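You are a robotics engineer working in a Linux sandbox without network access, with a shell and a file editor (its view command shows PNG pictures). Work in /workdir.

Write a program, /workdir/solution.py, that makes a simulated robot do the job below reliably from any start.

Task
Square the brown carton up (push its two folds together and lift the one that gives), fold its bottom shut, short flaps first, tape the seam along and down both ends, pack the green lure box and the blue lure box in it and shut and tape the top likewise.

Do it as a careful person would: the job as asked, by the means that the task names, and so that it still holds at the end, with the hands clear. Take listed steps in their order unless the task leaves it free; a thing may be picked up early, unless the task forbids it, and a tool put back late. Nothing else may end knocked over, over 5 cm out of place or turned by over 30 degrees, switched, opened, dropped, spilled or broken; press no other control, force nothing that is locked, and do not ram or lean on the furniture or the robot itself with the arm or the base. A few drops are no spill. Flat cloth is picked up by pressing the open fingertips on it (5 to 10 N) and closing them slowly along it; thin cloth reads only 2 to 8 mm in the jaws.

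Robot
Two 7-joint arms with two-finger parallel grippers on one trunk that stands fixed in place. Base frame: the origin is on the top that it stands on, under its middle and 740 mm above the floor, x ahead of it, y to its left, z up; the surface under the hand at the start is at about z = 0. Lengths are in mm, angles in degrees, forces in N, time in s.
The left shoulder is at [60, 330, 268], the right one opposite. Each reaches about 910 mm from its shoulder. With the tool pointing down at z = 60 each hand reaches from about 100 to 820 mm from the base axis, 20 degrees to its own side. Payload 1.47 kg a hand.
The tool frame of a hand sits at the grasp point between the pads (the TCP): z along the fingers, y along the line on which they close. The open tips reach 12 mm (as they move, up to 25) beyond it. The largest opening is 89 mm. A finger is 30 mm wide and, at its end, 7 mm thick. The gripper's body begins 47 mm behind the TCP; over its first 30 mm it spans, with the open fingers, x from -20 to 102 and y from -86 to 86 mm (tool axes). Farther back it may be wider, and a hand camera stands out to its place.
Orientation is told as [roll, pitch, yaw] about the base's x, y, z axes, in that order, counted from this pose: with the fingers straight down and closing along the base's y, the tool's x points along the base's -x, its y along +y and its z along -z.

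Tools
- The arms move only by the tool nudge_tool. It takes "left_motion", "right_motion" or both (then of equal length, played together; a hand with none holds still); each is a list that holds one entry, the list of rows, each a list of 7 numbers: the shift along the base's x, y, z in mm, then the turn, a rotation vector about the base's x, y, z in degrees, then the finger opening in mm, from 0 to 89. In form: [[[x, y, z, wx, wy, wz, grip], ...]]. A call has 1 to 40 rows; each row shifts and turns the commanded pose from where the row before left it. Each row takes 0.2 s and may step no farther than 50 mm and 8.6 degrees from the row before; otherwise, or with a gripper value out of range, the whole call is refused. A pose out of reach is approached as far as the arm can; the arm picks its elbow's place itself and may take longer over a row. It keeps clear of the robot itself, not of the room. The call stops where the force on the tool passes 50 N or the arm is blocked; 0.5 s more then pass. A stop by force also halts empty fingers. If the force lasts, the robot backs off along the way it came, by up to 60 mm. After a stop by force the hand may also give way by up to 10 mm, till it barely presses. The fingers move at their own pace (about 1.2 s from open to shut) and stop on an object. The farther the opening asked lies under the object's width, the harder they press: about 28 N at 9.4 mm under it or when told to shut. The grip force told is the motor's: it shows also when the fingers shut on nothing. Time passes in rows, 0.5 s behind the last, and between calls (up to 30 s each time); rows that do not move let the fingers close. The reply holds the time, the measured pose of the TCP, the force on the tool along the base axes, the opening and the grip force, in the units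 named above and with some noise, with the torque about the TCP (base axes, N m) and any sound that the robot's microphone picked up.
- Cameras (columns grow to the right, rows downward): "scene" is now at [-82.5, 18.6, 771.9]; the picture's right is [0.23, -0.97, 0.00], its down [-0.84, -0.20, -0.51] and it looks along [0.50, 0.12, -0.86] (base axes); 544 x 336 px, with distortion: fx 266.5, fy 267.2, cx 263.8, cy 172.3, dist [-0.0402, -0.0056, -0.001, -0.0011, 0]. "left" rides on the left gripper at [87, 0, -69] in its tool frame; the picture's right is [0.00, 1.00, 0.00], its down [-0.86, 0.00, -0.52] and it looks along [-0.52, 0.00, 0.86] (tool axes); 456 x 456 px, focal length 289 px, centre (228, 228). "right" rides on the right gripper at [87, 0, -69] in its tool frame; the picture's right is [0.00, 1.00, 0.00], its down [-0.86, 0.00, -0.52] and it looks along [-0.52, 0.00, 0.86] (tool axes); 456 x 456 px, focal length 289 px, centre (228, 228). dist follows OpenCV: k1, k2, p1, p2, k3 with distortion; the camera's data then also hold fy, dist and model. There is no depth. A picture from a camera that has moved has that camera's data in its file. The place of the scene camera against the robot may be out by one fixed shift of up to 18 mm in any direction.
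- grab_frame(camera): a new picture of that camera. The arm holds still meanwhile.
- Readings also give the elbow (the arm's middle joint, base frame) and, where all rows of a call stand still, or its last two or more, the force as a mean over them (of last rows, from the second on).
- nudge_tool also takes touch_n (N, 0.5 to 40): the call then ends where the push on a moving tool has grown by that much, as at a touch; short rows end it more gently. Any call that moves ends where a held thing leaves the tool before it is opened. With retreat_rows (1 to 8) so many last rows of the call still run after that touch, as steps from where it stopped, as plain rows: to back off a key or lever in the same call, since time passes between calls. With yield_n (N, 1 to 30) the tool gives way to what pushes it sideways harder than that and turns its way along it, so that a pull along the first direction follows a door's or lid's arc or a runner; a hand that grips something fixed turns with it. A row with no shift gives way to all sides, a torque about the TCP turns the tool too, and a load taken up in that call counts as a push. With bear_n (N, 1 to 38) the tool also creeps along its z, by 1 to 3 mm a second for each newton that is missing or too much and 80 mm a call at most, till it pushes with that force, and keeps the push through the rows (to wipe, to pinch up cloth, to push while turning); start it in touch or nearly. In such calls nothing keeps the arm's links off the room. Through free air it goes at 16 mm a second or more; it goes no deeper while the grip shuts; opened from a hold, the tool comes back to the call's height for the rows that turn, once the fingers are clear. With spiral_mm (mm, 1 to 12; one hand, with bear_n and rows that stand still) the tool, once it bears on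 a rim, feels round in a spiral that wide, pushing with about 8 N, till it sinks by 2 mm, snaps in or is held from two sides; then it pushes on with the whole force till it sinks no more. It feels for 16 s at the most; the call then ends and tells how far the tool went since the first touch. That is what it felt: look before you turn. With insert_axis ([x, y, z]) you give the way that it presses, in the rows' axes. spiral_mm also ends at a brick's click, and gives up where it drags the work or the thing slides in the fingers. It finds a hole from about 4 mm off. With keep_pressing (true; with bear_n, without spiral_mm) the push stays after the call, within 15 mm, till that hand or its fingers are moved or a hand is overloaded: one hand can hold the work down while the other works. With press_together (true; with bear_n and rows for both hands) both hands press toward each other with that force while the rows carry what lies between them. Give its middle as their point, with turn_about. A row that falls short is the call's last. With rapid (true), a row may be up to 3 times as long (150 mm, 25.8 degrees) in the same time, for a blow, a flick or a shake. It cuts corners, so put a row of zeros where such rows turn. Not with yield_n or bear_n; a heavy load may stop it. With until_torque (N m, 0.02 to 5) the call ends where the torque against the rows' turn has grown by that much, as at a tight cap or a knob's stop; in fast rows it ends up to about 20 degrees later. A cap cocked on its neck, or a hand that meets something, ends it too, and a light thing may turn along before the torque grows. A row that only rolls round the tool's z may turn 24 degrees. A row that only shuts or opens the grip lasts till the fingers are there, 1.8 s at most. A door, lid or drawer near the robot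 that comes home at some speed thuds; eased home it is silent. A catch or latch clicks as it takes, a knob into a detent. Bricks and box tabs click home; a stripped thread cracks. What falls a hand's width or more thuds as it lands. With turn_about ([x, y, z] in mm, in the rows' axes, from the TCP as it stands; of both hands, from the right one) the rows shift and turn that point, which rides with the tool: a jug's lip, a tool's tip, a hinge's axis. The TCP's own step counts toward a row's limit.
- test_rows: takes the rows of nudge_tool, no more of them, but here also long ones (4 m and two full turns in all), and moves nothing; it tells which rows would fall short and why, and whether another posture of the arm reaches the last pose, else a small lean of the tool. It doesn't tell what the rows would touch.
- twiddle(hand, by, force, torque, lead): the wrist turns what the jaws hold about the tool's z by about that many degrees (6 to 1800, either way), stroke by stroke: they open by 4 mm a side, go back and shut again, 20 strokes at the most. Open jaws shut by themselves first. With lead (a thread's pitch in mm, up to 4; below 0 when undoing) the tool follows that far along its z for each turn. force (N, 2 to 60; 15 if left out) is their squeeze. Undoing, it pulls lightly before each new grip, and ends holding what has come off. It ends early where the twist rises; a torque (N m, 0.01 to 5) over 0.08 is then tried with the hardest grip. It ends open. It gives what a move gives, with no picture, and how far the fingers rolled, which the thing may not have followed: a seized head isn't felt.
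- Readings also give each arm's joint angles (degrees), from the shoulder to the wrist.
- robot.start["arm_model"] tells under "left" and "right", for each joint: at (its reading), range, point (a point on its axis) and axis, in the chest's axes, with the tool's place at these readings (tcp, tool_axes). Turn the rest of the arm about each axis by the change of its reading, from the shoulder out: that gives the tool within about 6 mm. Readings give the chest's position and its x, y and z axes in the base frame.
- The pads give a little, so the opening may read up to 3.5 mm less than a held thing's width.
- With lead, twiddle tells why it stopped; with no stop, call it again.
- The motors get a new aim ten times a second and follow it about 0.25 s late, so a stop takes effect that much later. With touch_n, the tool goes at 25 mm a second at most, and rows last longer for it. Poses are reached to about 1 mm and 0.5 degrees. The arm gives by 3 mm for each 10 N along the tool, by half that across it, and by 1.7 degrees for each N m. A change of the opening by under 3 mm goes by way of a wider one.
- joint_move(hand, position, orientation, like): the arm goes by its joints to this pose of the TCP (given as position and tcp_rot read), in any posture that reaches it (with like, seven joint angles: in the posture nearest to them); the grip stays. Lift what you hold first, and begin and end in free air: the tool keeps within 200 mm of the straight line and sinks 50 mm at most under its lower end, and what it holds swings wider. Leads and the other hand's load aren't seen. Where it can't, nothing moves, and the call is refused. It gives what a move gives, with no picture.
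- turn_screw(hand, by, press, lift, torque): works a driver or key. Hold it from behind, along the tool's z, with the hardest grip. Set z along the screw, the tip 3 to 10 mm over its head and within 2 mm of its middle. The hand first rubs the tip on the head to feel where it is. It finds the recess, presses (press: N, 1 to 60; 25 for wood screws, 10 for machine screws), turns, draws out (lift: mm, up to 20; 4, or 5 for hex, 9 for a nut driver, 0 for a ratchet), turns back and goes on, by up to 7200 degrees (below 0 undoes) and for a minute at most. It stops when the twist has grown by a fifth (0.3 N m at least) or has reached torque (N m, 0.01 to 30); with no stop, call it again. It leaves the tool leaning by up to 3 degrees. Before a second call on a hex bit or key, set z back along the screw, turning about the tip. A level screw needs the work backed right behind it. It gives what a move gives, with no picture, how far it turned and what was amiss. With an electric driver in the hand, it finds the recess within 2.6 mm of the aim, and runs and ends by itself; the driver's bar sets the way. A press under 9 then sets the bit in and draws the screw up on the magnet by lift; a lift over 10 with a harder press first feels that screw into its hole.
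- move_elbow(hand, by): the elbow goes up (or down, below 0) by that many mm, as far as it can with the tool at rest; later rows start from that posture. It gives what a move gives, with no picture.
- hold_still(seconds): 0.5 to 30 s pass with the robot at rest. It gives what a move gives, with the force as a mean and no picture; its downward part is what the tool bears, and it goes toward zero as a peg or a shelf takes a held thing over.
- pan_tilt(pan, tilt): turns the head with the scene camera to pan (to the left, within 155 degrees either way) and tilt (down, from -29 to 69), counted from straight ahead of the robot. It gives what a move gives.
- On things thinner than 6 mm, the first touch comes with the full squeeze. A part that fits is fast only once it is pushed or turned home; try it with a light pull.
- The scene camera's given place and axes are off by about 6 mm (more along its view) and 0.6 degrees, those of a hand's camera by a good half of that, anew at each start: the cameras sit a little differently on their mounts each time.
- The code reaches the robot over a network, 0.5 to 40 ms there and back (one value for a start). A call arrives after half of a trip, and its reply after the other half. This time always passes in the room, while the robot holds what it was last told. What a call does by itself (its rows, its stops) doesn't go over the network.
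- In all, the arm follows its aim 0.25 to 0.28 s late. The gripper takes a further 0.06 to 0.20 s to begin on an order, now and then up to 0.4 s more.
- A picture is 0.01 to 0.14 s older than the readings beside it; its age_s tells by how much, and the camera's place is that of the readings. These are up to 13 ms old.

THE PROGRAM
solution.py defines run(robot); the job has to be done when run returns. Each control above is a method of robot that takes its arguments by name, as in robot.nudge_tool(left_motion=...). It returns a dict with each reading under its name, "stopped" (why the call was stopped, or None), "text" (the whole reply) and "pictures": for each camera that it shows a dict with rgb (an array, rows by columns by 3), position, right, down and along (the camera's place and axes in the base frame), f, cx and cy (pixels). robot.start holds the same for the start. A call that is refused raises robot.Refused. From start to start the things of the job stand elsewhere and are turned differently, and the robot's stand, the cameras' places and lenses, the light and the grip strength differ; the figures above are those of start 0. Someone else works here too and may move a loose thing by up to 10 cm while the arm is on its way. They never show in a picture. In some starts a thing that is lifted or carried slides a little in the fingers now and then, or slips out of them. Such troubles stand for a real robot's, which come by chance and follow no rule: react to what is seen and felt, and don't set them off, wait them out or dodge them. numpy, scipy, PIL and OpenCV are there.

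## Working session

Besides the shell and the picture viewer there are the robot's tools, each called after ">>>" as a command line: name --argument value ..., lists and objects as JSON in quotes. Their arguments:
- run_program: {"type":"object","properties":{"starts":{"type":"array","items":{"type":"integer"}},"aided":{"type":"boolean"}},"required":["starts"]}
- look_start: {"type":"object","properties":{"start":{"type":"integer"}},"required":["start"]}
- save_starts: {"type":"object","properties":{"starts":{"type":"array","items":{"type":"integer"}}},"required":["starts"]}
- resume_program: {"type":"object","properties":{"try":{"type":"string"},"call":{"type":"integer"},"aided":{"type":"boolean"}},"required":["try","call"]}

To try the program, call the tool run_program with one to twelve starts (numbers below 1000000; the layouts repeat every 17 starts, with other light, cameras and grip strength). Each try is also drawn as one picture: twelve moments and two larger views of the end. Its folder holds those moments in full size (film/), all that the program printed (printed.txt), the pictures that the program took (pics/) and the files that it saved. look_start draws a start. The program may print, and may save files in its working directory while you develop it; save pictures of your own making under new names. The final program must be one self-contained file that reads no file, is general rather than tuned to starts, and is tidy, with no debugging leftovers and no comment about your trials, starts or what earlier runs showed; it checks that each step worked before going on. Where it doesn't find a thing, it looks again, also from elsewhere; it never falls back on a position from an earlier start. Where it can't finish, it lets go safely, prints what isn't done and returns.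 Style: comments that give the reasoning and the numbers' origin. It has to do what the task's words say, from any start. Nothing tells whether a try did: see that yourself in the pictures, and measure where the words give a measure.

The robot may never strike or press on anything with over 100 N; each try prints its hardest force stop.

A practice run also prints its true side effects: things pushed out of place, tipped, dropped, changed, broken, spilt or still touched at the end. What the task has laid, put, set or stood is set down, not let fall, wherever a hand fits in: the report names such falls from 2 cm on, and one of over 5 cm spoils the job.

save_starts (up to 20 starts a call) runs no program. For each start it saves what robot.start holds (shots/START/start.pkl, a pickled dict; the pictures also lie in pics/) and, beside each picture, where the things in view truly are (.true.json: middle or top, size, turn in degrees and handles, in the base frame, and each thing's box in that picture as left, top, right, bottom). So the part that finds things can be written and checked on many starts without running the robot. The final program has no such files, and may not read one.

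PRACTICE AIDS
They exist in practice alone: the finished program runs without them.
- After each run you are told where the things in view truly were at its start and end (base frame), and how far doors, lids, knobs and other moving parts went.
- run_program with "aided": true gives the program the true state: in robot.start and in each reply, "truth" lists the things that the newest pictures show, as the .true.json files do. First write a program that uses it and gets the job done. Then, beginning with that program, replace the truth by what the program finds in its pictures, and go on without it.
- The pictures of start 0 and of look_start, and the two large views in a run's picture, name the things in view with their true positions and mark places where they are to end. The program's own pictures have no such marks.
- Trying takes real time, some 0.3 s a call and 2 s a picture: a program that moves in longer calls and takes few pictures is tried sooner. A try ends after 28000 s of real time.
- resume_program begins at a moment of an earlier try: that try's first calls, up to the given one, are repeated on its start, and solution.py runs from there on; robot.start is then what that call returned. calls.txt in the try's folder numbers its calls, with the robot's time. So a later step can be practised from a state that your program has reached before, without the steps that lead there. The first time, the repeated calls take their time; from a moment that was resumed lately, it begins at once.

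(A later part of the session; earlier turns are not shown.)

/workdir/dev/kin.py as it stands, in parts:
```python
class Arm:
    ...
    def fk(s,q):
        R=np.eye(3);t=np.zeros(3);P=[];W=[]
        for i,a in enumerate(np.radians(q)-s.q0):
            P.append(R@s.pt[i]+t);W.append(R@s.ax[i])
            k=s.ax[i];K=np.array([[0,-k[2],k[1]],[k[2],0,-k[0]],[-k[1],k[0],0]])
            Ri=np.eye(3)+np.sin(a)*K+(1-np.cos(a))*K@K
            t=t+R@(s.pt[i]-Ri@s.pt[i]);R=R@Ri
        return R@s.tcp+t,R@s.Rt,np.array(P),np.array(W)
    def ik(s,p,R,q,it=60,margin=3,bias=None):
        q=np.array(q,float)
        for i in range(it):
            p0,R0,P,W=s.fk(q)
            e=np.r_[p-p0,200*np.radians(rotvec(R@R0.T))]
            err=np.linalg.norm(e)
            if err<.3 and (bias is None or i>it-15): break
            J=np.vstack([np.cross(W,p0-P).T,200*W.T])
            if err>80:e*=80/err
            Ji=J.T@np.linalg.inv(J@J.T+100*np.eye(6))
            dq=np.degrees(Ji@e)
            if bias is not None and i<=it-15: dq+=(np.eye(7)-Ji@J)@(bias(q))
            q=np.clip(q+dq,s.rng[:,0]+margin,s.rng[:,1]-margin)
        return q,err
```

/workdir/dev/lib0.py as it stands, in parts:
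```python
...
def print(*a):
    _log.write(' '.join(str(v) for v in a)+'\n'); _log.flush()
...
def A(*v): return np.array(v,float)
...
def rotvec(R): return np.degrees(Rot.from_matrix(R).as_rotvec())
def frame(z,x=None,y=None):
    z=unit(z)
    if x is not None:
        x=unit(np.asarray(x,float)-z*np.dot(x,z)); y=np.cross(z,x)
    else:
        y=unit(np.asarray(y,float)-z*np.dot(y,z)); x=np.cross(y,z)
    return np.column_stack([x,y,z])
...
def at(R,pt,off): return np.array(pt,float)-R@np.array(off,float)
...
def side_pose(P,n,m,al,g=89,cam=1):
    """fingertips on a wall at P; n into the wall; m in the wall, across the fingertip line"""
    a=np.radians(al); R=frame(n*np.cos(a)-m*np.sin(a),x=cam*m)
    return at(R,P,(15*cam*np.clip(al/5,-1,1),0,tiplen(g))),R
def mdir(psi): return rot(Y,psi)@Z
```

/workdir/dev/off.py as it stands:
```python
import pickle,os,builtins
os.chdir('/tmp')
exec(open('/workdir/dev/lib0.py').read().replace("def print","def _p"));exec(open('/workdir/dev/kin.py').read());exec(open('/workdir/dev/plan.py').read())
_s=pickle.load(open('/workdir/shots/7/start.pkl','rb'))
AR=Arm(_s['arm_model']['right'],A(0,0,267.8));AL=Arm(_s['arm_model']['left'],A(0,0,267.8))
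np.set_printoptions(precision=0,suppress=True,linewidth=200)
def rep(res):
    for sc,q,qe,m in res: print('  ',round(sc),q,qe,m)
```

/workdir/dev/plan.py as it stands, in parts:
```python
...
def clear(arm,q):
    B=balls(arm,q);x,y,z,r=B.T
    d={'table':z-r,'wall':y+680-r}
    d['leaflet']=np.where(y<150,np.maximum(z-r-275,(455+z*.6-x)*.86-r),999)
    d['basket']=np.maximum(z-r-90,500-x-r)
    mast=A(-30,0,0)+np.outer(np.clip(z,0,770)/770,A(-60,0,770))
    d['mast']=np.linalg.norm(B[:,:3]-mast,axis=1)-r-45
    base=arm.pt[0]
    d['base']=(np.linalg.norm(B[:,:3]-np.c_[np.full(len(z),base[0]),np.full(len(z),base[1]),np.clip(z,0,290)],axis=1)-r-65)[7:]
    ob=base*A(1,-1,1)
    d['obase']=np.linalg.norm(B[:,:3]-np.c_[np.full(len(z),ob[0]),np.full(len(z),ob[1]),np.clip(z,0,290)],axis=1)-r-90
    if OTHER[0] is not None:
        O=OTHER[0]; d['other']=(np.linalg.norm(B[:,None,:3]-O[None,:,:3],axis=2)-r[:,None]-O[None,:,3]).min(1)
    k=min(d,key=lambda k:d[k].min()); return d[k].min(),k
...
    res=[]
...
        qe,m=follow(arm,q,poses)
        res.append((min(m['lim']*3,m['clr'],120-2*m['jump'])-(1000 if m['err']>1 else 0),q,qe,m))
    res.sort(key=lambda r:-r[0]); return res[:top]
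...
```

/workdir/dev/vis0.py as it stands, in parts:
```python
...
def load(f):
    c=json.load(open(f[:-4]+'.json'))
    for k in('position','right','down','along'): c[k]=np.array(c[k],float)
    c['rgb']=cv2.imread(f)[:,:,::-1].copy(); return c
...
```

```bash
cd /workdir/dev; python3 - <<'E'
s=open('plan.py').read()
s=s.replace("d={'table':z-r,","d={'table':z-r,'gun':np.maximum(z-r-50,y+400-r),")
open('plan.py','w').write(s)
s=open('kin.py').read()
s=s.replace("""        U,_,V=""","""        s.K=[np.array([[0,-k[2],k[1]],[k[2],0,-k[0]],[-k[1],k[0],0]]) for k in s.ax]; s.K=np.array(s.K); s.K2=s.K@s.K
        U,_,V=""")
i=s.index("        R=np.eye(3);t=");j=s.index("    def ik")
s=s[:i]+"""        a=(np.radians(q)-s.q0)[:,None,None]; Ri=np.eye(3)+np.sin(a)*s.K+(1-np.cos(a))*s.K2
        Rs=[np.eye(3)]
        for r in Ri: Rs.append(Rs[-1]@r)
        Rs=np.array(Rs)
        P=s.pt[0]+np.cumsum(np.einsum('kij,kj->ki',Rs,np.diff(np.vstack([s.pt[0],s.pt,s.tcp]),axis=0)),axis=0)
        return P[7],Rs[7]@s.Rt,P[:7],np.einsum('kij,kj->ki',Rs[:7],s.ax)
"""+s[j:]
s=s.replace("e=np.r_[p-p0,200*np.radians(rotvec(R@R0.T))]","e=np.concatenate([p-p0,200*cv2.Rodrigues(R@R0.T)[0][:,0]])")
open('kin.py','w').write(s)
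E
cat > t.py <<'E'
exec(open('/workdir/dev/off.py').read())
for cy in (-50,):
 for psi in (60,120,135,150):
  for al0,al1 in ((0,0),(-15,-15),(-30,-30)):
    if psi==60: al0=-al0;al1=0
    out=[]
    for h,arm,n in (('L',AL,-Y),('R',AR,Y)):
      c=A(305,cy,96); 
      off=(40 if h=='L' else 110)
      path=[side_pose(c-n*(112+off)+Z*120,n,mdir(psi),al0),side_pose(c-n*(112+off)-Z*12,n,mdir(psi),al0),side_pose(c-n*112,n,mdir(psi),al0)]
      for t in np.linspace(0,1,7): path.append(side_pose(c+Z*60-n*112,n,mdir(psi+90*t),al0+(al1-al0)*t))
      path+=[side_pose(c+Z*23-n*112,n,mdir(psi+90),al1),side_pose(c+Z*23-n*150,n,mdir(psi+90),al1)]
      r=best(arm,path,25,1,wild=True)
      out+=[h,*((round(r[0][0]),r[0][1],r[0][3]['lim'],r[0][3]['clr'],r[0][3]['why']) if r else ())]
    print(cy,psi,al0,al1,*out)
E
time python3 t.py | sed 's/np.float64//; s/  */ /g'
```

```text
-50 60 0 0 L 10 [ 69. -80. -96. 172. 15. 30. -52.] 9 10 table R -14 [ -16. 4. -26. 149. 51. 109. -100.] 23 -14 gun
-50 60 15 0 L 14 [-105. 87. 83. 164. -11. 44. -29.] 12 14 table R -3 [-17. 4. -19. 143. 43. 109. -98.] 23 -3 gun
-50 60 30 0 L 13 [ 87. -68. -87. 153. 7. 56. -39.] 15 13 table R 10 [-18. 5. -11. 135. 36. 109. -95.] 23 10 gun
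-50 120 0 0 L 10 [ 65. -98. -112. 171. -30. 33. 38.] 10 10 table R -14 [-30. 4. -12. 149. 51. 109. -40.] 22 -14 gun
-50 120 -15 -15 L 12 [ 59. -99. -121. 177. -67. 26. 64.] 4 14 table R -17 [-30. -10. -17. 159. 56. 98. -34.] 12 -17 gun
-50 120 -30 -30 L -58 [-118. 68. 135. 178. 113. 7. -42.] 2 -58 table R -10 [-122. 115. 107. 154. 135. -55. -100.] 0 -10 gun
-50 135 0 0 L -1 [ 67. -92. -107. 172. -16. 30. 44.] 9 -1 table R -14 [-31. 4. -12. 149. 51. 109. -25.] 22 -14 gun
-50 135 -15 -15 L 5 [ 62. -94. -113. 177. -58. 25. 77.] 4 5 table R -17 [-31. -11. -15. 158. 54. 96. -18.] 13 -17 gun
-50 135 -30 -30 L -15 [-101. 79. 127. 172. 108. -15. -28.] 6 -15 table R -18 [-31. -33. -16. 168. 54. 84. -6.] 0 -18 gun
-50 150 0 0 L -15 [ 68. -86. -101. 173. -1. 29. 49.] 8 -15 table R -15 [-31. 4. -12. 149. 51. 109. -10.] 22 -15 table
-50 150 -15 -15 L -3 [ 56. -113. -117. 173. -72. 46. 104.] 0 -3 table R -17 [-30. -11. -13. 156. 52. 96. -2.] 14 -17 gun
-50 150 -30 -30 L -22 [ -1. -50. 13. 177. 89. 63. 26.] 4 -22 table R -24 [-29. -31. -13. 164. 50. 85. 10.] 4 -24 gun
real	0m41.036s
user	0m25.878s
sys	0m0.557s
```

```bash
cd /workdir/dev; which gcc cc clang tcc; cat > t.py <<'E'
exec(open('/workdir/dev/off.py').read())
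E=(-15,0,24.5)
for cx in (300,320):
 for psi,al0,al1 in ((60,0,0),(60,20,0),(60,20,20),(45,20,0),(120,0,0),(120,-15,-15),(135,-15,-15)):
      n=-Y; pl=A(cx,55,0); RL=frame(-Z,x=Y); c=pl+Z*96
      path=[(at(RL,pl+Z*150,E),RL),(at(RL,pl+Z*2,E),RL),(at(RL,pl+Z*150+Y*20,E),RL),side_pose(c-n*20+Z*60,n,mdir(psi),al0),side_pose(c,n,mdir(psi),al0)]
      for t in np.linspace(0,1,7): path.append(side_pose(c+Z*60+n*50*t,n,mdir(psi+90*t),al0+(al1-al0)*t))
      path+=[side_pose(c+Z*23+n*50,n,mdir(psi+90),al1),side_pose(c+Z*23+n*20,n,mdir(psi+90),al1)]
      print(cx,psi,al0,al1,end='');rep(best(AL,path,25,1))
E
time python3 t.py | sed 's/np.float64//; s/  */ /g'
```

```text
300 60 0 0 -1000 [ 13. -22. 33. 145. 15. 55. 125.] [ 65. -39. -8. 181. 42. -13. 58.] {'lim': 0, 'clr': 12, 'why': 'table', 'err': 18.0, 'jump': 18}
300 60 20 0 3 [ 75. -21. -27. 145. -11. 54. 146.] [ 90. -98. -130. 165. -32. 12. 51.] {'lim': 1, 'clr': 12, 'why': 'table', 'err': 0.2, 'jump': 13}
300 60 20 20 3 [ 75. -21. -27. 145. -11. 54. 146.] [ 86. -110. -132. 152. -18. 38. 36.] {'lim': 1, 'clr': 3, 'why': 'table', 'err': 0.2, 'jump': 13}
300 45 20 0 -55 [-41. -76. 66. 139. 63. 94. 86.] [-102. -40. 118. 161. 115. 122. -33.] {'lim': 1, 'clr': -55, 'why': 'table', 'err': 0.1, 'jump': 13}
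300 120 0 0 0 [ 75. -21. -27. 145. -11. 54. 146.] [ 92. -95. -126. 166. -15. 10. 99.] {'lim': 0, 'clr': 12, 'why': 'table', 'err': 0.3, 'jump': 14}
300 120 -15 -15 -78 [ 13. -22. 33. 145. 15. 55. 125.] [ 60. 12. -47. 158. 95. 84. 46.] {'lim': 6, 'clr': -78, 'why': 'table', 'err': 0.2, 'jump': 46}
300 135 -15 -15 -39 [-41. -76. 66. 139. 63. 94. 86.] [-101. -28. 114. 156. 98. 104. 60.] {'lim': 3, 'clr': -39, 'why': 'table', 'err': 0.2, 'jump': 21}
320 60 0 0 -97 [-31. -47. 67. 139. 45. 71. 98.] [-37. 26. 43. 155. 92. 73. -26.] {'lim': 3, 'clr': -97, 'why': 'table', 'err': 0.2, 'jump': 18}
320 60 20 0 12 [ 13. -18. 31. 142. 11. 54. 126.] [ 104. -76. -109. 159. 57. 21. -11.] {'lim': 4, 'clr': 14, 'why': 'table', 'err': 0.2, 'jump': 15}
320 60 20 20 3 [ 74. -18. -28. 142. -10. 54. 143.] [ 88. -111. -129. 149. -16. 38. 37.] {'lim': 1, 'clr': 3, 'why': 'table', 'err': 0.3, 'jump': 12}
320 45 20 0 -51 [ -67. -113. 53. 134. 82. 132. 74.] [-88. -67. 112. 161. 143. 145. -11.] {'lim': 0, 'clr': -51, 'why': 'mast', 'err': 0.3, 'jump': 10}
320 120 0 0 12 [ 74. -18. -28. 142. -10. 54. 143.] [ 94. -95. -123. 163. -11. 11. 98.] {'lim': 4, 'clr': 14, 'why': 'table', 'err': 0.3, 'jump': 13}
320 120 -15 -15 0 [ 74. -18. -28. 142. -10. 54. 143.] [ 89. -106. -122. 157. -65. 32. 148.] {'lim': 2, 'clr': 0, 'why': 'table', 'err': 0.3, 'jump': 27}
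320 135 -15 -15 9 [ 74. -18. -28. 142. -10. 54. 143.] [ 101. -81. -112. 160. -5. 19. 119.] {'lim': 3, 'clr': 14, 'why': 'table', 'err': 0.2, 'jump': 15}which: no gcc in (/usr/local/sbin:/usr/local/bin:/usr/sbin:/usr/bin:/sbin:/bin)
which: no cc in (/usr/local/sbin:/usr/local/bin:/usr/sbin:/usr/bin:/sbin:/bin)
which: no clang in (/usr/local/sbin:/usr/local/bin:/usr/sbin:/usr/bin:/sbin:/bin)
which: no tcc in (/usr/local/sbin:/usr/local/bin:/usr/sbin:/usr/bin:/sbin:/bin)

real	0m8.682s
user	0m8.638s
sys	0m0.144s
```

```bash
cd /workdir/dev; cat > t.py <<'E'
exec(open('/workdir/dev/off.py').read())
import sys
for cx,wy in eval(sys.argv[1]):
 for psi,al0,al1 in ((45,20,0),(45,35,-10),(45,35,10),(35,45,10),(55,35,0),(55,50,0),(55,20,-20)):
      n=-Y; c=A(cx,wy,96)
      path=[side_pose(c-n*20+Z*100,n,mdir(psi),al0),side_pose(c,n,mdir(psi),al0)]
      for t in np.linspace(0,1,5): path.append(side_pose(c+Z*60+n*50*t,n,mdir(psi+90*t),al0+(al1-al0)*t))
      path+=[side_pose(c+Z*23+n*50,n,mdir(psi+90),al1),side_pose(c+Z*23+n*20,n,mdir(psi+90),al1)]
      print(cx,wy,psi,al0,al1,end='');rep(best(AL,path,50,1,wild=True))
E
(python3 t.py '[(310,55)]' > /tmp/o1 & python3 t.py '[(310,-30)]' > /tmp/o2; wait; cat /tmp/o1 /tmp/o2) | sed 's/np.float64//; s/  */ /g'
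```

```text
310 55 45 20 0 34 [ 86. -67. -88. 162. 13. 37. -60.] [ 102. -79. -109. 161. 53. 18. -23.] {'lim': 18, 'clr': 34, 'why': 'table', 'err': 0.2, 'jump': 9}
310 55 45 35 -10 36 [ 92. -59. -84. 153. 9. 49. -52.] [ 99. -90. -104. 164. 63. -3. -31.] {'lim': 12, 'clr': 36, 'why': 'table', 'err': 0.2, 'jump': 15}
310 55 45 35 10 33 [-86. 81. 92. 152. -20. 51. -28.] [-83. 90. 61. 159. 13. 25. 3.] {'lim': 20, 'clr': 33, 'why': 'table', 'err': 0.0, 'jump': 7}
310 55 35 45 10 29 [100. -85. -82. 148. -33. 59. -21.] [ 94. -95. -122. 159. -5. 25. 7.] {'lim': 17, 'clr': 29, 'why': 'basket', 'err': 0.0, 'jump': 7}
310 55 55 35 0 24 [-83. 79. 89. 149. -12. 53. -28.] [-83. 88. 66. 164. 24. 11. 7.] {'lim': 15, 'clr': 24, 'why': 'basket', 'err': 0.0, 'jump': 8}
310 55 55 50 0 5 [109. -84. -87. 137. -21. 70. -17.] [ 95. -91. -118. 165. 9. 10. 18.] {'lim': 15, 'clr': 5, 'why': 'leaflet', 'err': 0.0, 'jump': 7}
310 55 55 20 -20 21 [-94. 84. 83. 160. -13. 40. -33.] [-78. 89. 75. 174. 25. -22. 16.] {'lim': 7, 'clr': 33, 'why': 'table', 'err': 0.2, 'jump': 10}
310 -30 45 20 0 27 [ 106. -92. -102. 158. -42. 22. -16.] [ 116. -104. -120. 159. -12. -9. 24.] {'lim': 9, 'clr': 34, 'why': 'table', 'err': 0.0, 'jump': 5}
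310 -30 45 35 -10 36 [111. -44. -83. 148. 37. 41. -66.] [ 127. -79. -105. 146. 125. 14. -85.] {'lim': 31, 'clr': 36, 'why': 'table', 'err': 0.1, 'jump': 12}
310 -30 45 35 10 33 [112. -69. -89. 150. -5. 34. -35.] [ 116. -100. -112. 153. 32. 10. -11.] {'lim': 11, 'clr': 33, 'why': 'table', 'err': 0.1, 'jump': 6}
310 -30 35 45 10 37 [114. -59. -83. 146. -6. 39. -36.] [ 117. -98. -112. 153. 33. 10. -21.] {'lim': 13, 'clr': 37, 'why': 'basket', 'err': 0.0, 'jump': 6}
310 -30 55 35 0 24 [115. -44. -89. 145. 38. 47. -62.] [ 128. -73. -108. 149. 96. 24. -46.] {'lim': 32, 'clr': 24, 'why': 'table', 'err': 0.0, 'jump': 6}
310 -30 55 50 0 11 [124. -77. -90. 134. -15. 57. -18.] [ 116. -105. -113. 159. 19. -9. 9.] {'lim': 6, 'clr': 11, 'why': 'basket', 'err': 0.2, 'jump': 6}
310 -30 55 20 -20 30 [ 106. -93. -102. 157. -37. 25. -12.] [ 132. -94. -108. 165. 5. -42. 36.] {'lim': 16, 'clr': 30, 'why': 'mast', 'err': 0.1, 'jump': 8}
```

```bash
cd /workdir; ls; ls dev runs | head -100; cat dev/lib0.py; cat dev/mk.sh dev/pr dev/last
```

```text
__pycache__
dev
pics
runs
shots
solution.py
start0
v
dev:
e1.py
e2.py
e3.py
e4.py
e5.py
e6.py
e7.py
e8.py
e9.py
kin.py
last
lib0.py
mk.sh
mont.py
off.py
plan.py
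pr
t.py
vis0.py

runs:
002_start10
003_start10
004_start6
005_start6
006_start12
007_start12
008_start12
009_start12
010_start12
011_start7
012_start7
013_start7
014_start7
015_start7
016_start7
017_start7
018_start7
019_start7
020_start12
021_start12
022_start12
023_start12
024_start12
025_start12
026_start12
import numpy as np, cv2, json, pickle
from scipy.spatial.transform import Rotation as Rot

_log=open('log.txt','w')
def print(*a):
    _log.write(' '.join(str(v) for v in a)+'\n'); _log.flush()
R_DOWN = np.array([[-1.,0,0],[0,1,0],[0,0,-1]])
def A(*v): return np.array(v,float)
def unit(v): v=np.asarray(v,float); return v/np.linalg.norm(v)
def rot(axis,deg): return Rot.from_rotvec(unit(axis)*np.radians(deg)).as_matrix()
def rpy2R(rpy): return Rot.from_euler('xyz',rpy,degrees=True).as_matrix()@R_DOWN
def R2rpy(R): return Rot.from_matrix(R@R_DOWN.T).as_euler('xyz',degrees=True)
def rotvec(R): return np.degrees(Rot.from_matrix(R).as_rotvec())
def frame(z,x=None,y=None):
    z=unit(z)
    if x is not None:
        x=unit(np.asarray(x,float)-z*np.dot(x,z)); y=np.cross(z,x)
    else:
        y=unit(np.asarray(y,float)-z*np.dot(y,z)); x=np.cross(y,z)
    return np.column_stack([x,y,z])
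def down(yaw): return rot((0,0,1),yaw)@R_DOWN
X,Y,Z=np.eye(3)

class Bot:
    def __init__(s,robot):
        s.r=robot; s.last=robot.start; s.n=0
        s.p={};s.R={};s.g={}
        for h in('left','right'):
            s.sync(h); s.g[h]=min(89,s.last[h+'_width']) if s.last[h+'_grip_force']<3 else 0
    def pose(s,h): return np.array(s.last[h+'_position']),rpy2R(s.last[h+'_tcp_rot'])
    def sync(s,h): s.p[h],s.R[h]=s.pose(h)
    def take(s,rep):
        s.last={**s.last,**rep}; return rep
    def show(s,tag,hs=('left','right')):
        l=s.last
        print(f"[{tag}] t={l['time_s']}",(l['stopped'] or '')[:110])
        for h in hs: print('    ',h,l[h+'_position'],l[h+'_tcp_rot'],'F',l[h+'_wrist_force'],'M',l[h+'_moment'],'w',l[h+'_width'],l[h+'_grip_force'],'q',[int(v) for v in l[h+'_joint angles']])
        extra=[t for t in l['text'].split('\n') if not t.startswith(('left_','right_','time_s','chest','head','left joints','right joints','stopped'))]
        if extra: print('    ',extra)
    def play(s,paths,step=40,turn=8,tag=None,**kw):
        """paths: hand -> list of (p,R,g) waypoints, equal counts"""
        rows={h:[] for h in paths}; cmd={h:[] for h in paths}
        cur={h:(s.p[h],s.R[h],s.g[h]) for h in paths}
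        for k in range(len(next(iter(paths.values())))):
            n=1;d={}
            for h in paths:
                p,R,g=paths[h][k]; p0,R0,g0=cur[h]
                p=p0 if p is None else np.array(p,float); R=R0 if R is None else R; g=g0 if g is None else g
                w=rotvec(R@R0.T); d[h]=(p,R,g,w)
                n=max(n,int(np.ceil(np.linalg.norm(p-p0)/step-1e-6)),int(np.ceil(np.linalg.norm(w)/turn-1e-6)))
            for h in paths:
                p,R,g,w=d[h]; p0,R0,g0=cur[h]
                for i in range(n):
                    rows[h].append([*map(float,(p-p0)/n),*map(float,w/n),float(g)])
                    cmd[h].append((p0+(p-p0)*(i+1)/n,Rot.from_rotvec(np.radians(w*(i+1)/n)).as_matrix()@R0,g))
                cur[h]=(p,R,g)
        N=len(rows[h])
        for i in range(0,N,40):
            rep=s.take(s.r.nudge_tool(**{h+'_motion':[rows[h][i:i+40]] for h in paths},**kw))
            for h in paths: s.p[h],s.R[h],s.g[h]=cmd[h][min(i+40,N)-1]
            if rep['stopped'] or 'out of reach' in rep['text']:
                for h in (s.p if rep['stopped'] else paths): s.sync(h)
                if not ('touch_n' in kw and 'as was asked' in (rep['stopped'] or '')): print('   !!',(rep['stopped'] or '')[:100],[t[:250] for t in rep['text'].split('\n') if 'reach' in t or 'leant' in t])
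                break
            for h in paths:
                e=s.pose(h)[0]-s.p[h]
                if np.linalg.norm(e)>4+.3*np.linalg.norm(rep[h+'_wrist_force']) and 'bear_n' not in kw: s.show(f'off {e}',[h])
        if tag: s.show(tag,list(paths))
        return rep
    def go(s,h,p=None,R=None,g=None,**kw): return s.play({h:[(p,R,g)]},**kw)
    def jmove(s,h,p,R,like=None,tag=None):
        kw={} if like is None else {'like':[float(v) for v in like]}
        rep=s.take(s.r.joint_move(hand=h,position=[float(v) for v in p],orientation=[float(v) for v in R2rpy(R)],**kw))
        s.sync(h)
        if tag or rep['stopped'] or np.linalg.norm(s.p[h]-p)>2: s.show(tag or f'jmove off {s.p[h]-p}',[h])
        return rep
    def pic(s,cam):
        rep=s.take(s.r.grab_frame(camera=cam)); return rep['pictures'][cam]
    def truth(s,key=''):
        for t in s.last.get('truth',[]):
            if key in t['name']: print('      T',{k:v for k,v in t.items() if k not in('box','moves','shut_open')})
CAM_AT=A(87,0,-69)
CAM_R=np.column_stack([A(0,1,0),unit((-.856,0,-.517)),unit((-.517,0,.856))])
def look_pose(eye,target,downdir):
    al=unit(np.array(target,float)-eye); dn=unit(np.array(downdir,float)-al*np.dot(downdir,al)); rt=np.cross(dn,al)
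    R=np.column_stack([rt,dn,al])@CAM_R.T
    return np.array(eye,float)-R@CAM_AT,R

def tr(b,key):
    return next((t for t in b.last.get('truth',[]) if t['name'].endswith(key)),None)
def brief(b,only=None):
    out=[]
    for t in b.last.get('truth',[]):
        n=t['name']
        if 'carton ' in n and 'leaflet' not in n:
            n=''.join(w[0] for w in n.replace('brown carton ','').split())
            out.append(f"{n}:{t.get('now',t.get('yaw'))}@{[int(v) for v in t.get('pivot',t.get('top'))]}".replace(' ',''))
        elif 'gun' in n or 'tape' in n: out.append(f"{n}:{t.get('centre')} yaw {t.get('yaw')} tilt {t.get('tilt')}")
    print('      T',' '.join(sorted(o for o in out if only is None or o.split(':')[0] in only.split())))
def at(R,pt,off): return np.array(pt,float)-R@np.array(off,float)
np.set_printoptions(precision=1,suppress=True,linewidth=200)
def gunframe(b):
    t=tr(b,'tape gun'); a=rot(Z,t['yaw'])@X
    return A(*t['centre']),a,np.cross(Z,a)
def hold(b,t=1,tag=None,hs=('left','right')):
    b.take(b.r.hold_still(seconds=t))
    if tag: b.show(tag,hs)
def gun_pose(roller,s,h,grip=-50,beta=0):
    """tool pose for roller centre, travel dir s, handle elevation h"""
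    hd=s*np.cos(np.radians(h))+Z*np.sin(np.radians(h)); a=-hd; c=np.cross(Z,s); bb=np.cross(c,a)
    return np.array(roller,float)+a*(grip-141)+bb*33, rot(bb,-beta)@frame(-c,x=-a)
def gun_tool(a,c,beta): 
    bb=np.cross(c,a); return rot(bb,-beta)@frame(-c,x=a)
def gun_pose(roller,s,h,grip=-50,beta=0,dz=3):
    hd=s*np.cos(np.radians(h))+Z*np.sin(np.radians(h)); a=-hd; c=np.cross(Z,s); bb=np.cross(c,a)
    return np.array(roller,float)+a*(grip-141)+bb*33+c*dz, gun_tool(a,c,beta)
def tiplen(g): return 12.2+np.sqrt(55**2-(35.465-(89-g)/2)**2)-42.04
def side_pose(P,n,m,al,g=89,cam=1):
    """fingertips on a wall at P; n into the wall; m in the wall, across the fingertip line"""
    a=np.radians(al); R=frame(n*np.cos(a)-m*np.sin(a),x=cam*m)
    return at(R,P,(15*cam*np.clip(al/5,-1,1),0,tiplen(g))),R
def mdir(psi): return rot(Y,psi)@Z
#!/bin/bash
cd /workdir/dev; cat "$@" > ../solution.py; python3 -m py_compile ../solution.py && echo ok
#!/bin/bash
# print latest run's printed.txt
d=$(ls -d /workdir/runs/* | sort | tail -${N:-1} | head -1); echo $d; cut -c1-${W:-230} $d/log.txt; tail -3 $d/printed.txt | cut -c1-200
#!/bin/bash
# last cols scale pattern : montage of latest run's pictures
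rm -f /workdir/v/a.png; d=$(ls -d /workdir/runs/* | sort | tail -1)
python3 /workdir/dev/mont.py /workdir/v/a.png $1 $2 $(ls $d/pics/*${3}.png | grep -v /000_ | tail -${4:-99})
```

```bash
cd /workdir; cat dev/kin.py dev/plan.py dev/off.py dev/e8.py dev/e9.py
```

```text
class Arm:
    def __init__(s,m,chest):
        s.q0=np.radians(m['at']); s.rng=np.array(m['range'],float)
        s.pt=np.array(m['point'],float)+chest; s.ax=np.array([unit(a) for a in m['axis']])
        s.tcp=np.array(m['tcp'],float)+chest
        s.K=[np.array([[0,-k[2],k[1]],[k[2],0,-k[0]],[-k[1],k[0],0]]) for k in s.ax]; s.K=np.array(s.K); s.K2=s.K@s.K
        U,_,V=np.linalg.svd(np.array(m['tool_axes']).T); s.Rt=U@V
    def fk(s,q):
        a=(np.radians(q)-s.q0)[:,None,None]; Ri=np.eye(3)+np.sin(a)*s.K+(1-np.cos(a))*s.K2
        Rs=[np.eye(3)]
        for r in Ri: Rs.append(Rs[-1]@r)
        Rs=np.array(Rs)
        P=s.pt[0]+np.cumsum(np.einsum('kij,kj->ki',Rs,np.diff(np.vstack([s.pt[0],s.pt,s.tcp]),axis=0)),axis=0)
        return P[7],Rs[7]@s.Rt,P[:7],np.einsum('kij,kj->ki',Rs[:7],s.ax)
    def ik(s,p,R,q,it=60,margin=3,bias=None):
        q=np.array(q,float)
        for i in range(it):
            p0,R0,P,W=s.fk(q)
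            e=np.concatenate([p-p0,200*cv2.Rodrigues(R@R0.T)[0][:,0]])
            err=np.linalg.norm(e)
            if err<.3 and (bias is None or i>it-15): break
            J=np.vstack([np.cross(W,p0-P).T,200*W.T])
            if err>80:e*=80/err
            Ji=J.T@np.linalg.inv(J@J.T+100*np.eye(6))
            dq=np.degrees(Ji@e)
            if bias is not None and i<=it-15: dq+=(np.eye(7)-Ji@J)@(bias(q))
            q=np.clip(q+dq,s.rng[:,0]+margin,s.rng[:,1]-margin)
        return q,err
def seg(a,b,r,n): return [np.r_[a+(b-a)*t,r] for t in np.linspace(0,1,n)]
def balls(arm,q):
    p,R,P,W=arm.fk(q)
    bend=P[4]-W[4]*230
    B=seg(P[1],P[2],55,5)[2:]+[np.r_[P[3],60]]+seg(P[3],bend,50,3)+seg(bend,P[4],45,5)+seg(P[6]-R[:,2]*110,P[6]+R[:,2]*20,48,4)
    B+=[np.r_[p+R@A(*o[:3]),o[3]] for o in((0,0,-90,42),(0,45,-75,35),(0,-45,-75,35),(85,0,-85,25),(-40,0,-105,25))]
    return np.array(B)
OTHER=[None]
def clear(arm,q):
    B=balls(arm,q);x,y,z,r=B.T
    d={'table':z-r,'gun':np.maximum(z-r-50,y+400-r),'wall':y+680-r}
    d['leaflet']=np.where(y<150,np.maximum(z-r-275,(455+z*.6-x)*.86-r),999)
    d['basket']=np.maximum(z-r-90,500-x-r)
    mast=A(-30,0,0)+np.outer(np.clip(z,0,770)/770,A(-60,0,770))
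    d['mast']=np.linalg.norm(B[:,:3]-mast,axis=1)-r-45
    base=arm.pt[0]
    d['base']=(np.linalg.norm(B[:,:3]-np.c_[np.full(len(z),base[0]),np.full(len(z),base[1]),np.clip(z,0,290)],axis=1)-r-65)[7:]
    ob=base*A(1,-1,1)
    d['obase']=np.linalg.norm(B[:,:3]-np.c_[np.full(len(z),ob[0]),np.full(len(z),ob[1]),np.clip(z,0,290)],axis=1)-r-90
    if OTHER[0] is not None:
        O=OTHER[0]; d['other']=(np.linalg.norm(B[:,None,:3]-O[None,:,:3],axis=2)-r[:,None]-O[None,:,3]).min(1)
    k=min(d,key=lambda k:d[k].min()); return d[k].min(),k
def between(poses,step=30,turn=8):
    out=[poses[0]]
    for (p0,R0),(p,R) in zip(poses,poses[1:]):
        w=rotvec(R@R0.T);n=max(1,int(np.ceil(max(np.linalg.norm(p-p0)/step,np.linalg.norm(w)/turn))))
        out+=[(p0+(p-p0)*t,Rot.from_rotvec(np.radians(w*t)).as_matrix()@R0) for t in np.arange(1,n+1)/n]
    return out
def follow(arm,q,poses,verbose=False):
    lim=clr=999;why='';worst=0;jump=0
    for p,R in between([arm.fk(q)[:2]]+list(poses)):
        q1,err=arm.ik(p,R,q,it=12,margin=0); jump=max(jump,np.abs(q1-q).max()); q=q1; worst=max(worst,err)
        lim=min(lim,(q-arm.rng[:,0]).min(),(arm.rng[:,1]-q).min())
        c,k=clear(arm,q)
        if c<clr:clr,why=c,k
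        if verbose: print(p,q,round(c),k,round(err,1))
        if err>5:break
    return q,dict(lim=round(lim),clr=round(clr),why=why,err=round(float(worst),1),jump=round(jump))
def postures(arm,p,R,n=60,seed=0,wild=False):
    rs=np.random.RandomState(seed);out=[]
    for i in range(n):
        q=rs.uniform([-90,-60,-90,60,-90,20,-150],[90,40,90,160,90,120,150])
        q,err=arm.ik(p,R,q,it=60)
        if err<.5 and (wild or (q[5]>-5 and abs(q[2])<115 and abs(q[4])<120 and abs(q[0])<125)) and all(np.abs(q-o).max()>15 for o in out): out.append(q)
    return out
def best(arm,poses,n=60,top=5,wild=False):
    res=[]
    for q in postures(arm,*poses[0],n,wild=wild):
        qe,m=follow(arm,q,poses)
        res.append((min(m['lim']*3,m['clr'],120-2*m['jump'])-(1000 if m['err']>1 else 0),q,qe,m))
    res.sort(key=lambda r:-r[0]); return res[:top]
import pickle as _pk
_m=_pk.load(open('/workdir/shots/7/start.pkl','rb'))['arm_model']
ARM={h:Arm(_m[h],A(0,0,267.8)) for h in('left','right')}
def reach(b,h,poses,tag=None,n=40):
    q0=np.array(b.last[h+'_joint angles'])
    o='left' if h=='right' else 'right'; OTHER[0]=balls(ARM[o],b.last[o+'_joint angles'])
    res=best(ARM[h],poses,n,top=99)
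    sc,q,qe,m=max(res,key=lambda r:min(r[0],70)-.12*np.abs(r[1]-q0).sum()/2)
    print('   reach',h,q.round(),m)
    return b.jmove(h,*poses[0],like=q,tag=tag)
def F(b,h='right'):
    l=b.last; return f"p{l[h+'_position']} F{l[h+'_wrist_force']} M{l[h+'_moment']} w{l[h+"_width"]} {(l['stopped'] or '')[:60]} "+' '.join(t for t in l['text'].split('\n') if 'sound' in t or 'hear' in t)
import pickle,os,builtins
os.chdir('/tmp')
exec(open('/workdir/dev/lib0.py').read().replace("def print","def _p"));exec(open('/workdir/dev/kin.py').read());exec(open('/workdir/dev/plan.py').read())
_s=pickle.load(open('/workdir/shots/7/start.pkl','rb'))
AR=Arm(_s['arm_model']['right'],A(0,0,267.8));AL=Arm(_s['arm_model']['left'],A(0,0,267.8))
np.set_printoptions(precision=0,suppress=True,linewidth=200)
def rep(res):
    for sc,q,qe,m in res: print('  ',round(sc),q,qe,m)
def flat(b):
    w=tr(b,'back wall'); pr=A(*w['pivot']); v=unit(-A(*w['axis'])); u=np.cross(Z,v); pr[2]=0
    return pr,u,v
def run(robot):
    b=Bot(robot)
    b.take(robot.pan_tilt(pan=0,tilt=62))
    b.jmove('left',A(330,200,300),down(180),like=[25,-20,0,120,0,70,0])
    b.jmove('right',A(360,-400,300),down(180),like=[0,-20,0,120,0,70,0])
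    b.pic('scene')
    pr,u,v=flat(b); c=pr+u*240; yaw=np.degrees(np.arctan2(v[1],v[0]))
    reach(b,'left',[(c+Z*150,down(yaw+90)),(c+Z*20,down(yaw+90)),(A(305,-70,20),down(90))])
    b.go('left',c+Z*30);print(F(b,'left'))
    b.go('left',c+Z*10,touch_n=3,step=3);print(F(b,'left'))
    b.go('left',A(305,-70,b.p['left'][2]),down(90),step=15,bear_n=8,tag='drag');b.sync('left')
    b.go('left',b.p['left']+A(0,0,150),g=0)
    b.pic('left');b.pic('scene');brief(b,'bw')
    pr,u,v=flat(b); pl=pr+370*u
    if pl[0]<270: return
    RL=frame(-Z,x=u); RR=frame(-Z,x=-u)
    E=(-15,0,24.5)
    b.jmove('left',at(RL,pl+u*15+Z*150,E),RL,like=[20,-15,25,140,10,60,130],tag='jl')
    b.go('right',g=0)
    b.jmove('right',at(RR,pr-u*15+Z*150,E),RR,like=[25,-48,-25,161,-21,65,106],tag='jr')
    b.play({'left':[(at(RL,pl+u*15+Z*8,E),RL,0),(at(RL,pl+u*15+Z*1,E),RL,0)],'right':[(at(RR,pr-u*15+Z*8,E),RR,0),(at(RR,pr-u*15+Z*1,E),RR,0)]},step=20)
    b.go('left',at(RL,pl+Z*1,E),step=5)
    b.go('right',at(RR,pr+u*10+Z*1,E),step=3,touch_n=8)
    p0=b.p['right'].copy()
    b.go('right',p0+u*14,step=3);print(F(b))
    def arc(th):
        t=np.radians(th); r=np.interp(th,[80,120],[150,135]); return -u*(r*np.cos(t)+4*np.sin(t))+Z*r*np.sin(t)+u*np.interp(th,[2,10,30,80,110],[14,14,5,5,0])
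    def to(a,c,look=True):
        b.play({'right':[(p0+u*14+arc(t)-arc(2),None,None) for t in np.linspace(a,c,int(abs(c-a)/3)+2)[1:]]})
        print(c,F(b))
        if look: b.pic('scene');brief(b,'bw lw rw')
    to(2,30,0);to(30,55)
    R2=rot(np.cross(u,Z),-35)@RL
    b.go('left',at(R2,pl+Z*19,E),R2,turn=4,tag='tilt')
    to(55,80);to(80,100)
    b.go('left',b.p['left']+u*100+Z*60);b.pic('scene');brief(b,'bw lw rw')
    to(100,120);to(120,138);to(138,100);to(100,70);to(70,50)
def flat(b):
    w=tr(b,'back wall'); pr=A(*w['pivot']); v=unit(-A(*w['axis'])); u=np.cross(Z,v); pr[2]=0
    return pr,u,v
def run(robot):
    b=Bot(robot); E=(-15,0,24.5)
    b.pic('right'); pr,u,v=flat(b); pl=pr+370*u
    RL=rot(v,-2)@frame(-Z,x=u); RR=rot(v,-3)@frame(-Z,x=-u)
    b.play({'left':[(at(RL,pl+u*12+Z*8,E),RL,0),(at(RL,pl+u*12+Z*2,E),RL,0)],'right':[(at(RR,pr-u*12+Z*8,E),RR,0),(at(RR,pr-u*12+Z*1,E),RR,0)]},step=20)
    b.go('left',b.p['left']-u*12,step=5)
    b.go('right',b.p['right']+u*25,step=3,touch_n=8)
    p0=b.p['right'].copy(); D=19
    b.go('right',p0+u*D,step=3);print(F(b))
    def arc(th):
        t=np.radians(th); r=np.interp(th,[80,120],[150,135]); return -u*(r*np.cos(t)+4*np.sin(t))+Z*r*np.sin(t)+u*np.interp(th,[2,6,14,30,80,110],[D,D,9,5,5,0])
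    def to(a,c,look=True,n=3):
        b.play({'right':[(p0+u*D+arc(t)-arc(2),None,None) for t in np.linspace(a,c,int(abs(c-a)/n)+2)[1:]]})
        if look:print(c,b.last['right_wrist_force'])
        if look: b.pic('scene');brief(b,'bw')
    to(2,8,0,1);to(8,20,0);to(20,55)
    e=b.p['left']+b.R['left']@A(*E)
    b.play({'left':[(at(R,e+Z*(30*np.sin(np.radians(t))-1),E),R,0) for t in range(6,27,4) for R in [rot(v,-t)@frame(-Z,x=u)]]})
    to(55,25);to(25,70);to(70,25);to(25,85);to(85,25);to(25,85);hold(b,20);to(85,25)
    for k in range(4): to(25,85,0);to(85,25,0)
    to(25,24);to(24,98);to(98,25);to(25,98,0);hold(b,25);to(98,25)
```

View /workdir/start0/pics/000_scene.png

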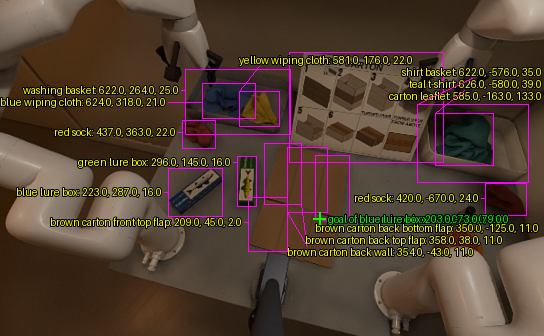

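```bash
cd /workdir; ls runs/026_start12 runs/026_start12/film; cat runs/026_start12/printed.txt | cut -c1-400 | tail -20; cat shots/12/*scene*.true.json | python3 -c "
import json,sys
d=json.load(sys.stdin)
for t in (d if isinstance(d,list) else d.get('things',d)): print(t)
" | cut -c1-420; cat runs/026_start12/calls.txt | cut -c1-100 | head -40
```

```text
runs/026_start12:
calls.txt
film
film.png
log.txt
pics
printed.txt
solution.py

runs/026_start12/film:
00_25s.png
01_36s.png
02_42s.png
03_51s.png
04_59s.png
05_69s.png
06_94s.png
07_113s.png
08_132s.png
09_138s.png
10_175s.png
11_180s.png
1 1.1 s pan_tilt
2 2.1 s pan_tilt
3 5.9 s joint_move
4 9.5 s joint_move
5 9.5 s grab_frame
6 12.8 s joint_move
7 13.9 s nudge_tool
8 15.2 s nudge_tool
9 18.1 s nudge_tool
10 19.5 s nudge_tool
11 19.5 s grab_frame
12 19.5 s grab_frame
13 23.8 s joint_move
14 25.7 s nudge_tool
15 28.3 s joint_move
16 28.3 s grab_frame
17 30.7 s nudge_tool
18 31.8 s nudge_tool
19 33.9 s nudge_tool
20 35.8 s nudge_tool
21 37.8 s nudge_tool
22 39.3 s nudge_tool
23 42.2 s nudge_tool
24 42.2 s grab_frame
25 44.1 s nudge_tool
26 46.9 s nudge_tool
27 46.9 s grab_frame
28 50.6 s nudge_tool
29 50.6 s grab_frame
30 54.4 s nudge_tool
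31 54.4 s grab_frame
32 59.1 s nudge_tool
33 59.1 s grab_frame
34 63.9 s nudge_tool
35 63.9 s grab_frame
36 68.6 s nudge_tool
37 68.7 s grab_frame
38 89.2 s hold_still
39 93.9 s nudge_tool
40 93.9 s grab_framecat: 'shots/12/*scene*.true.json': No such file or directory
Traceback (most recent call last):
  File "<string>", line 3, in <module>
    d=json.load(sys.stdin)
json.decoder.JSONDecodeError: Expecting value: line 1 column 1 (char 0)
```

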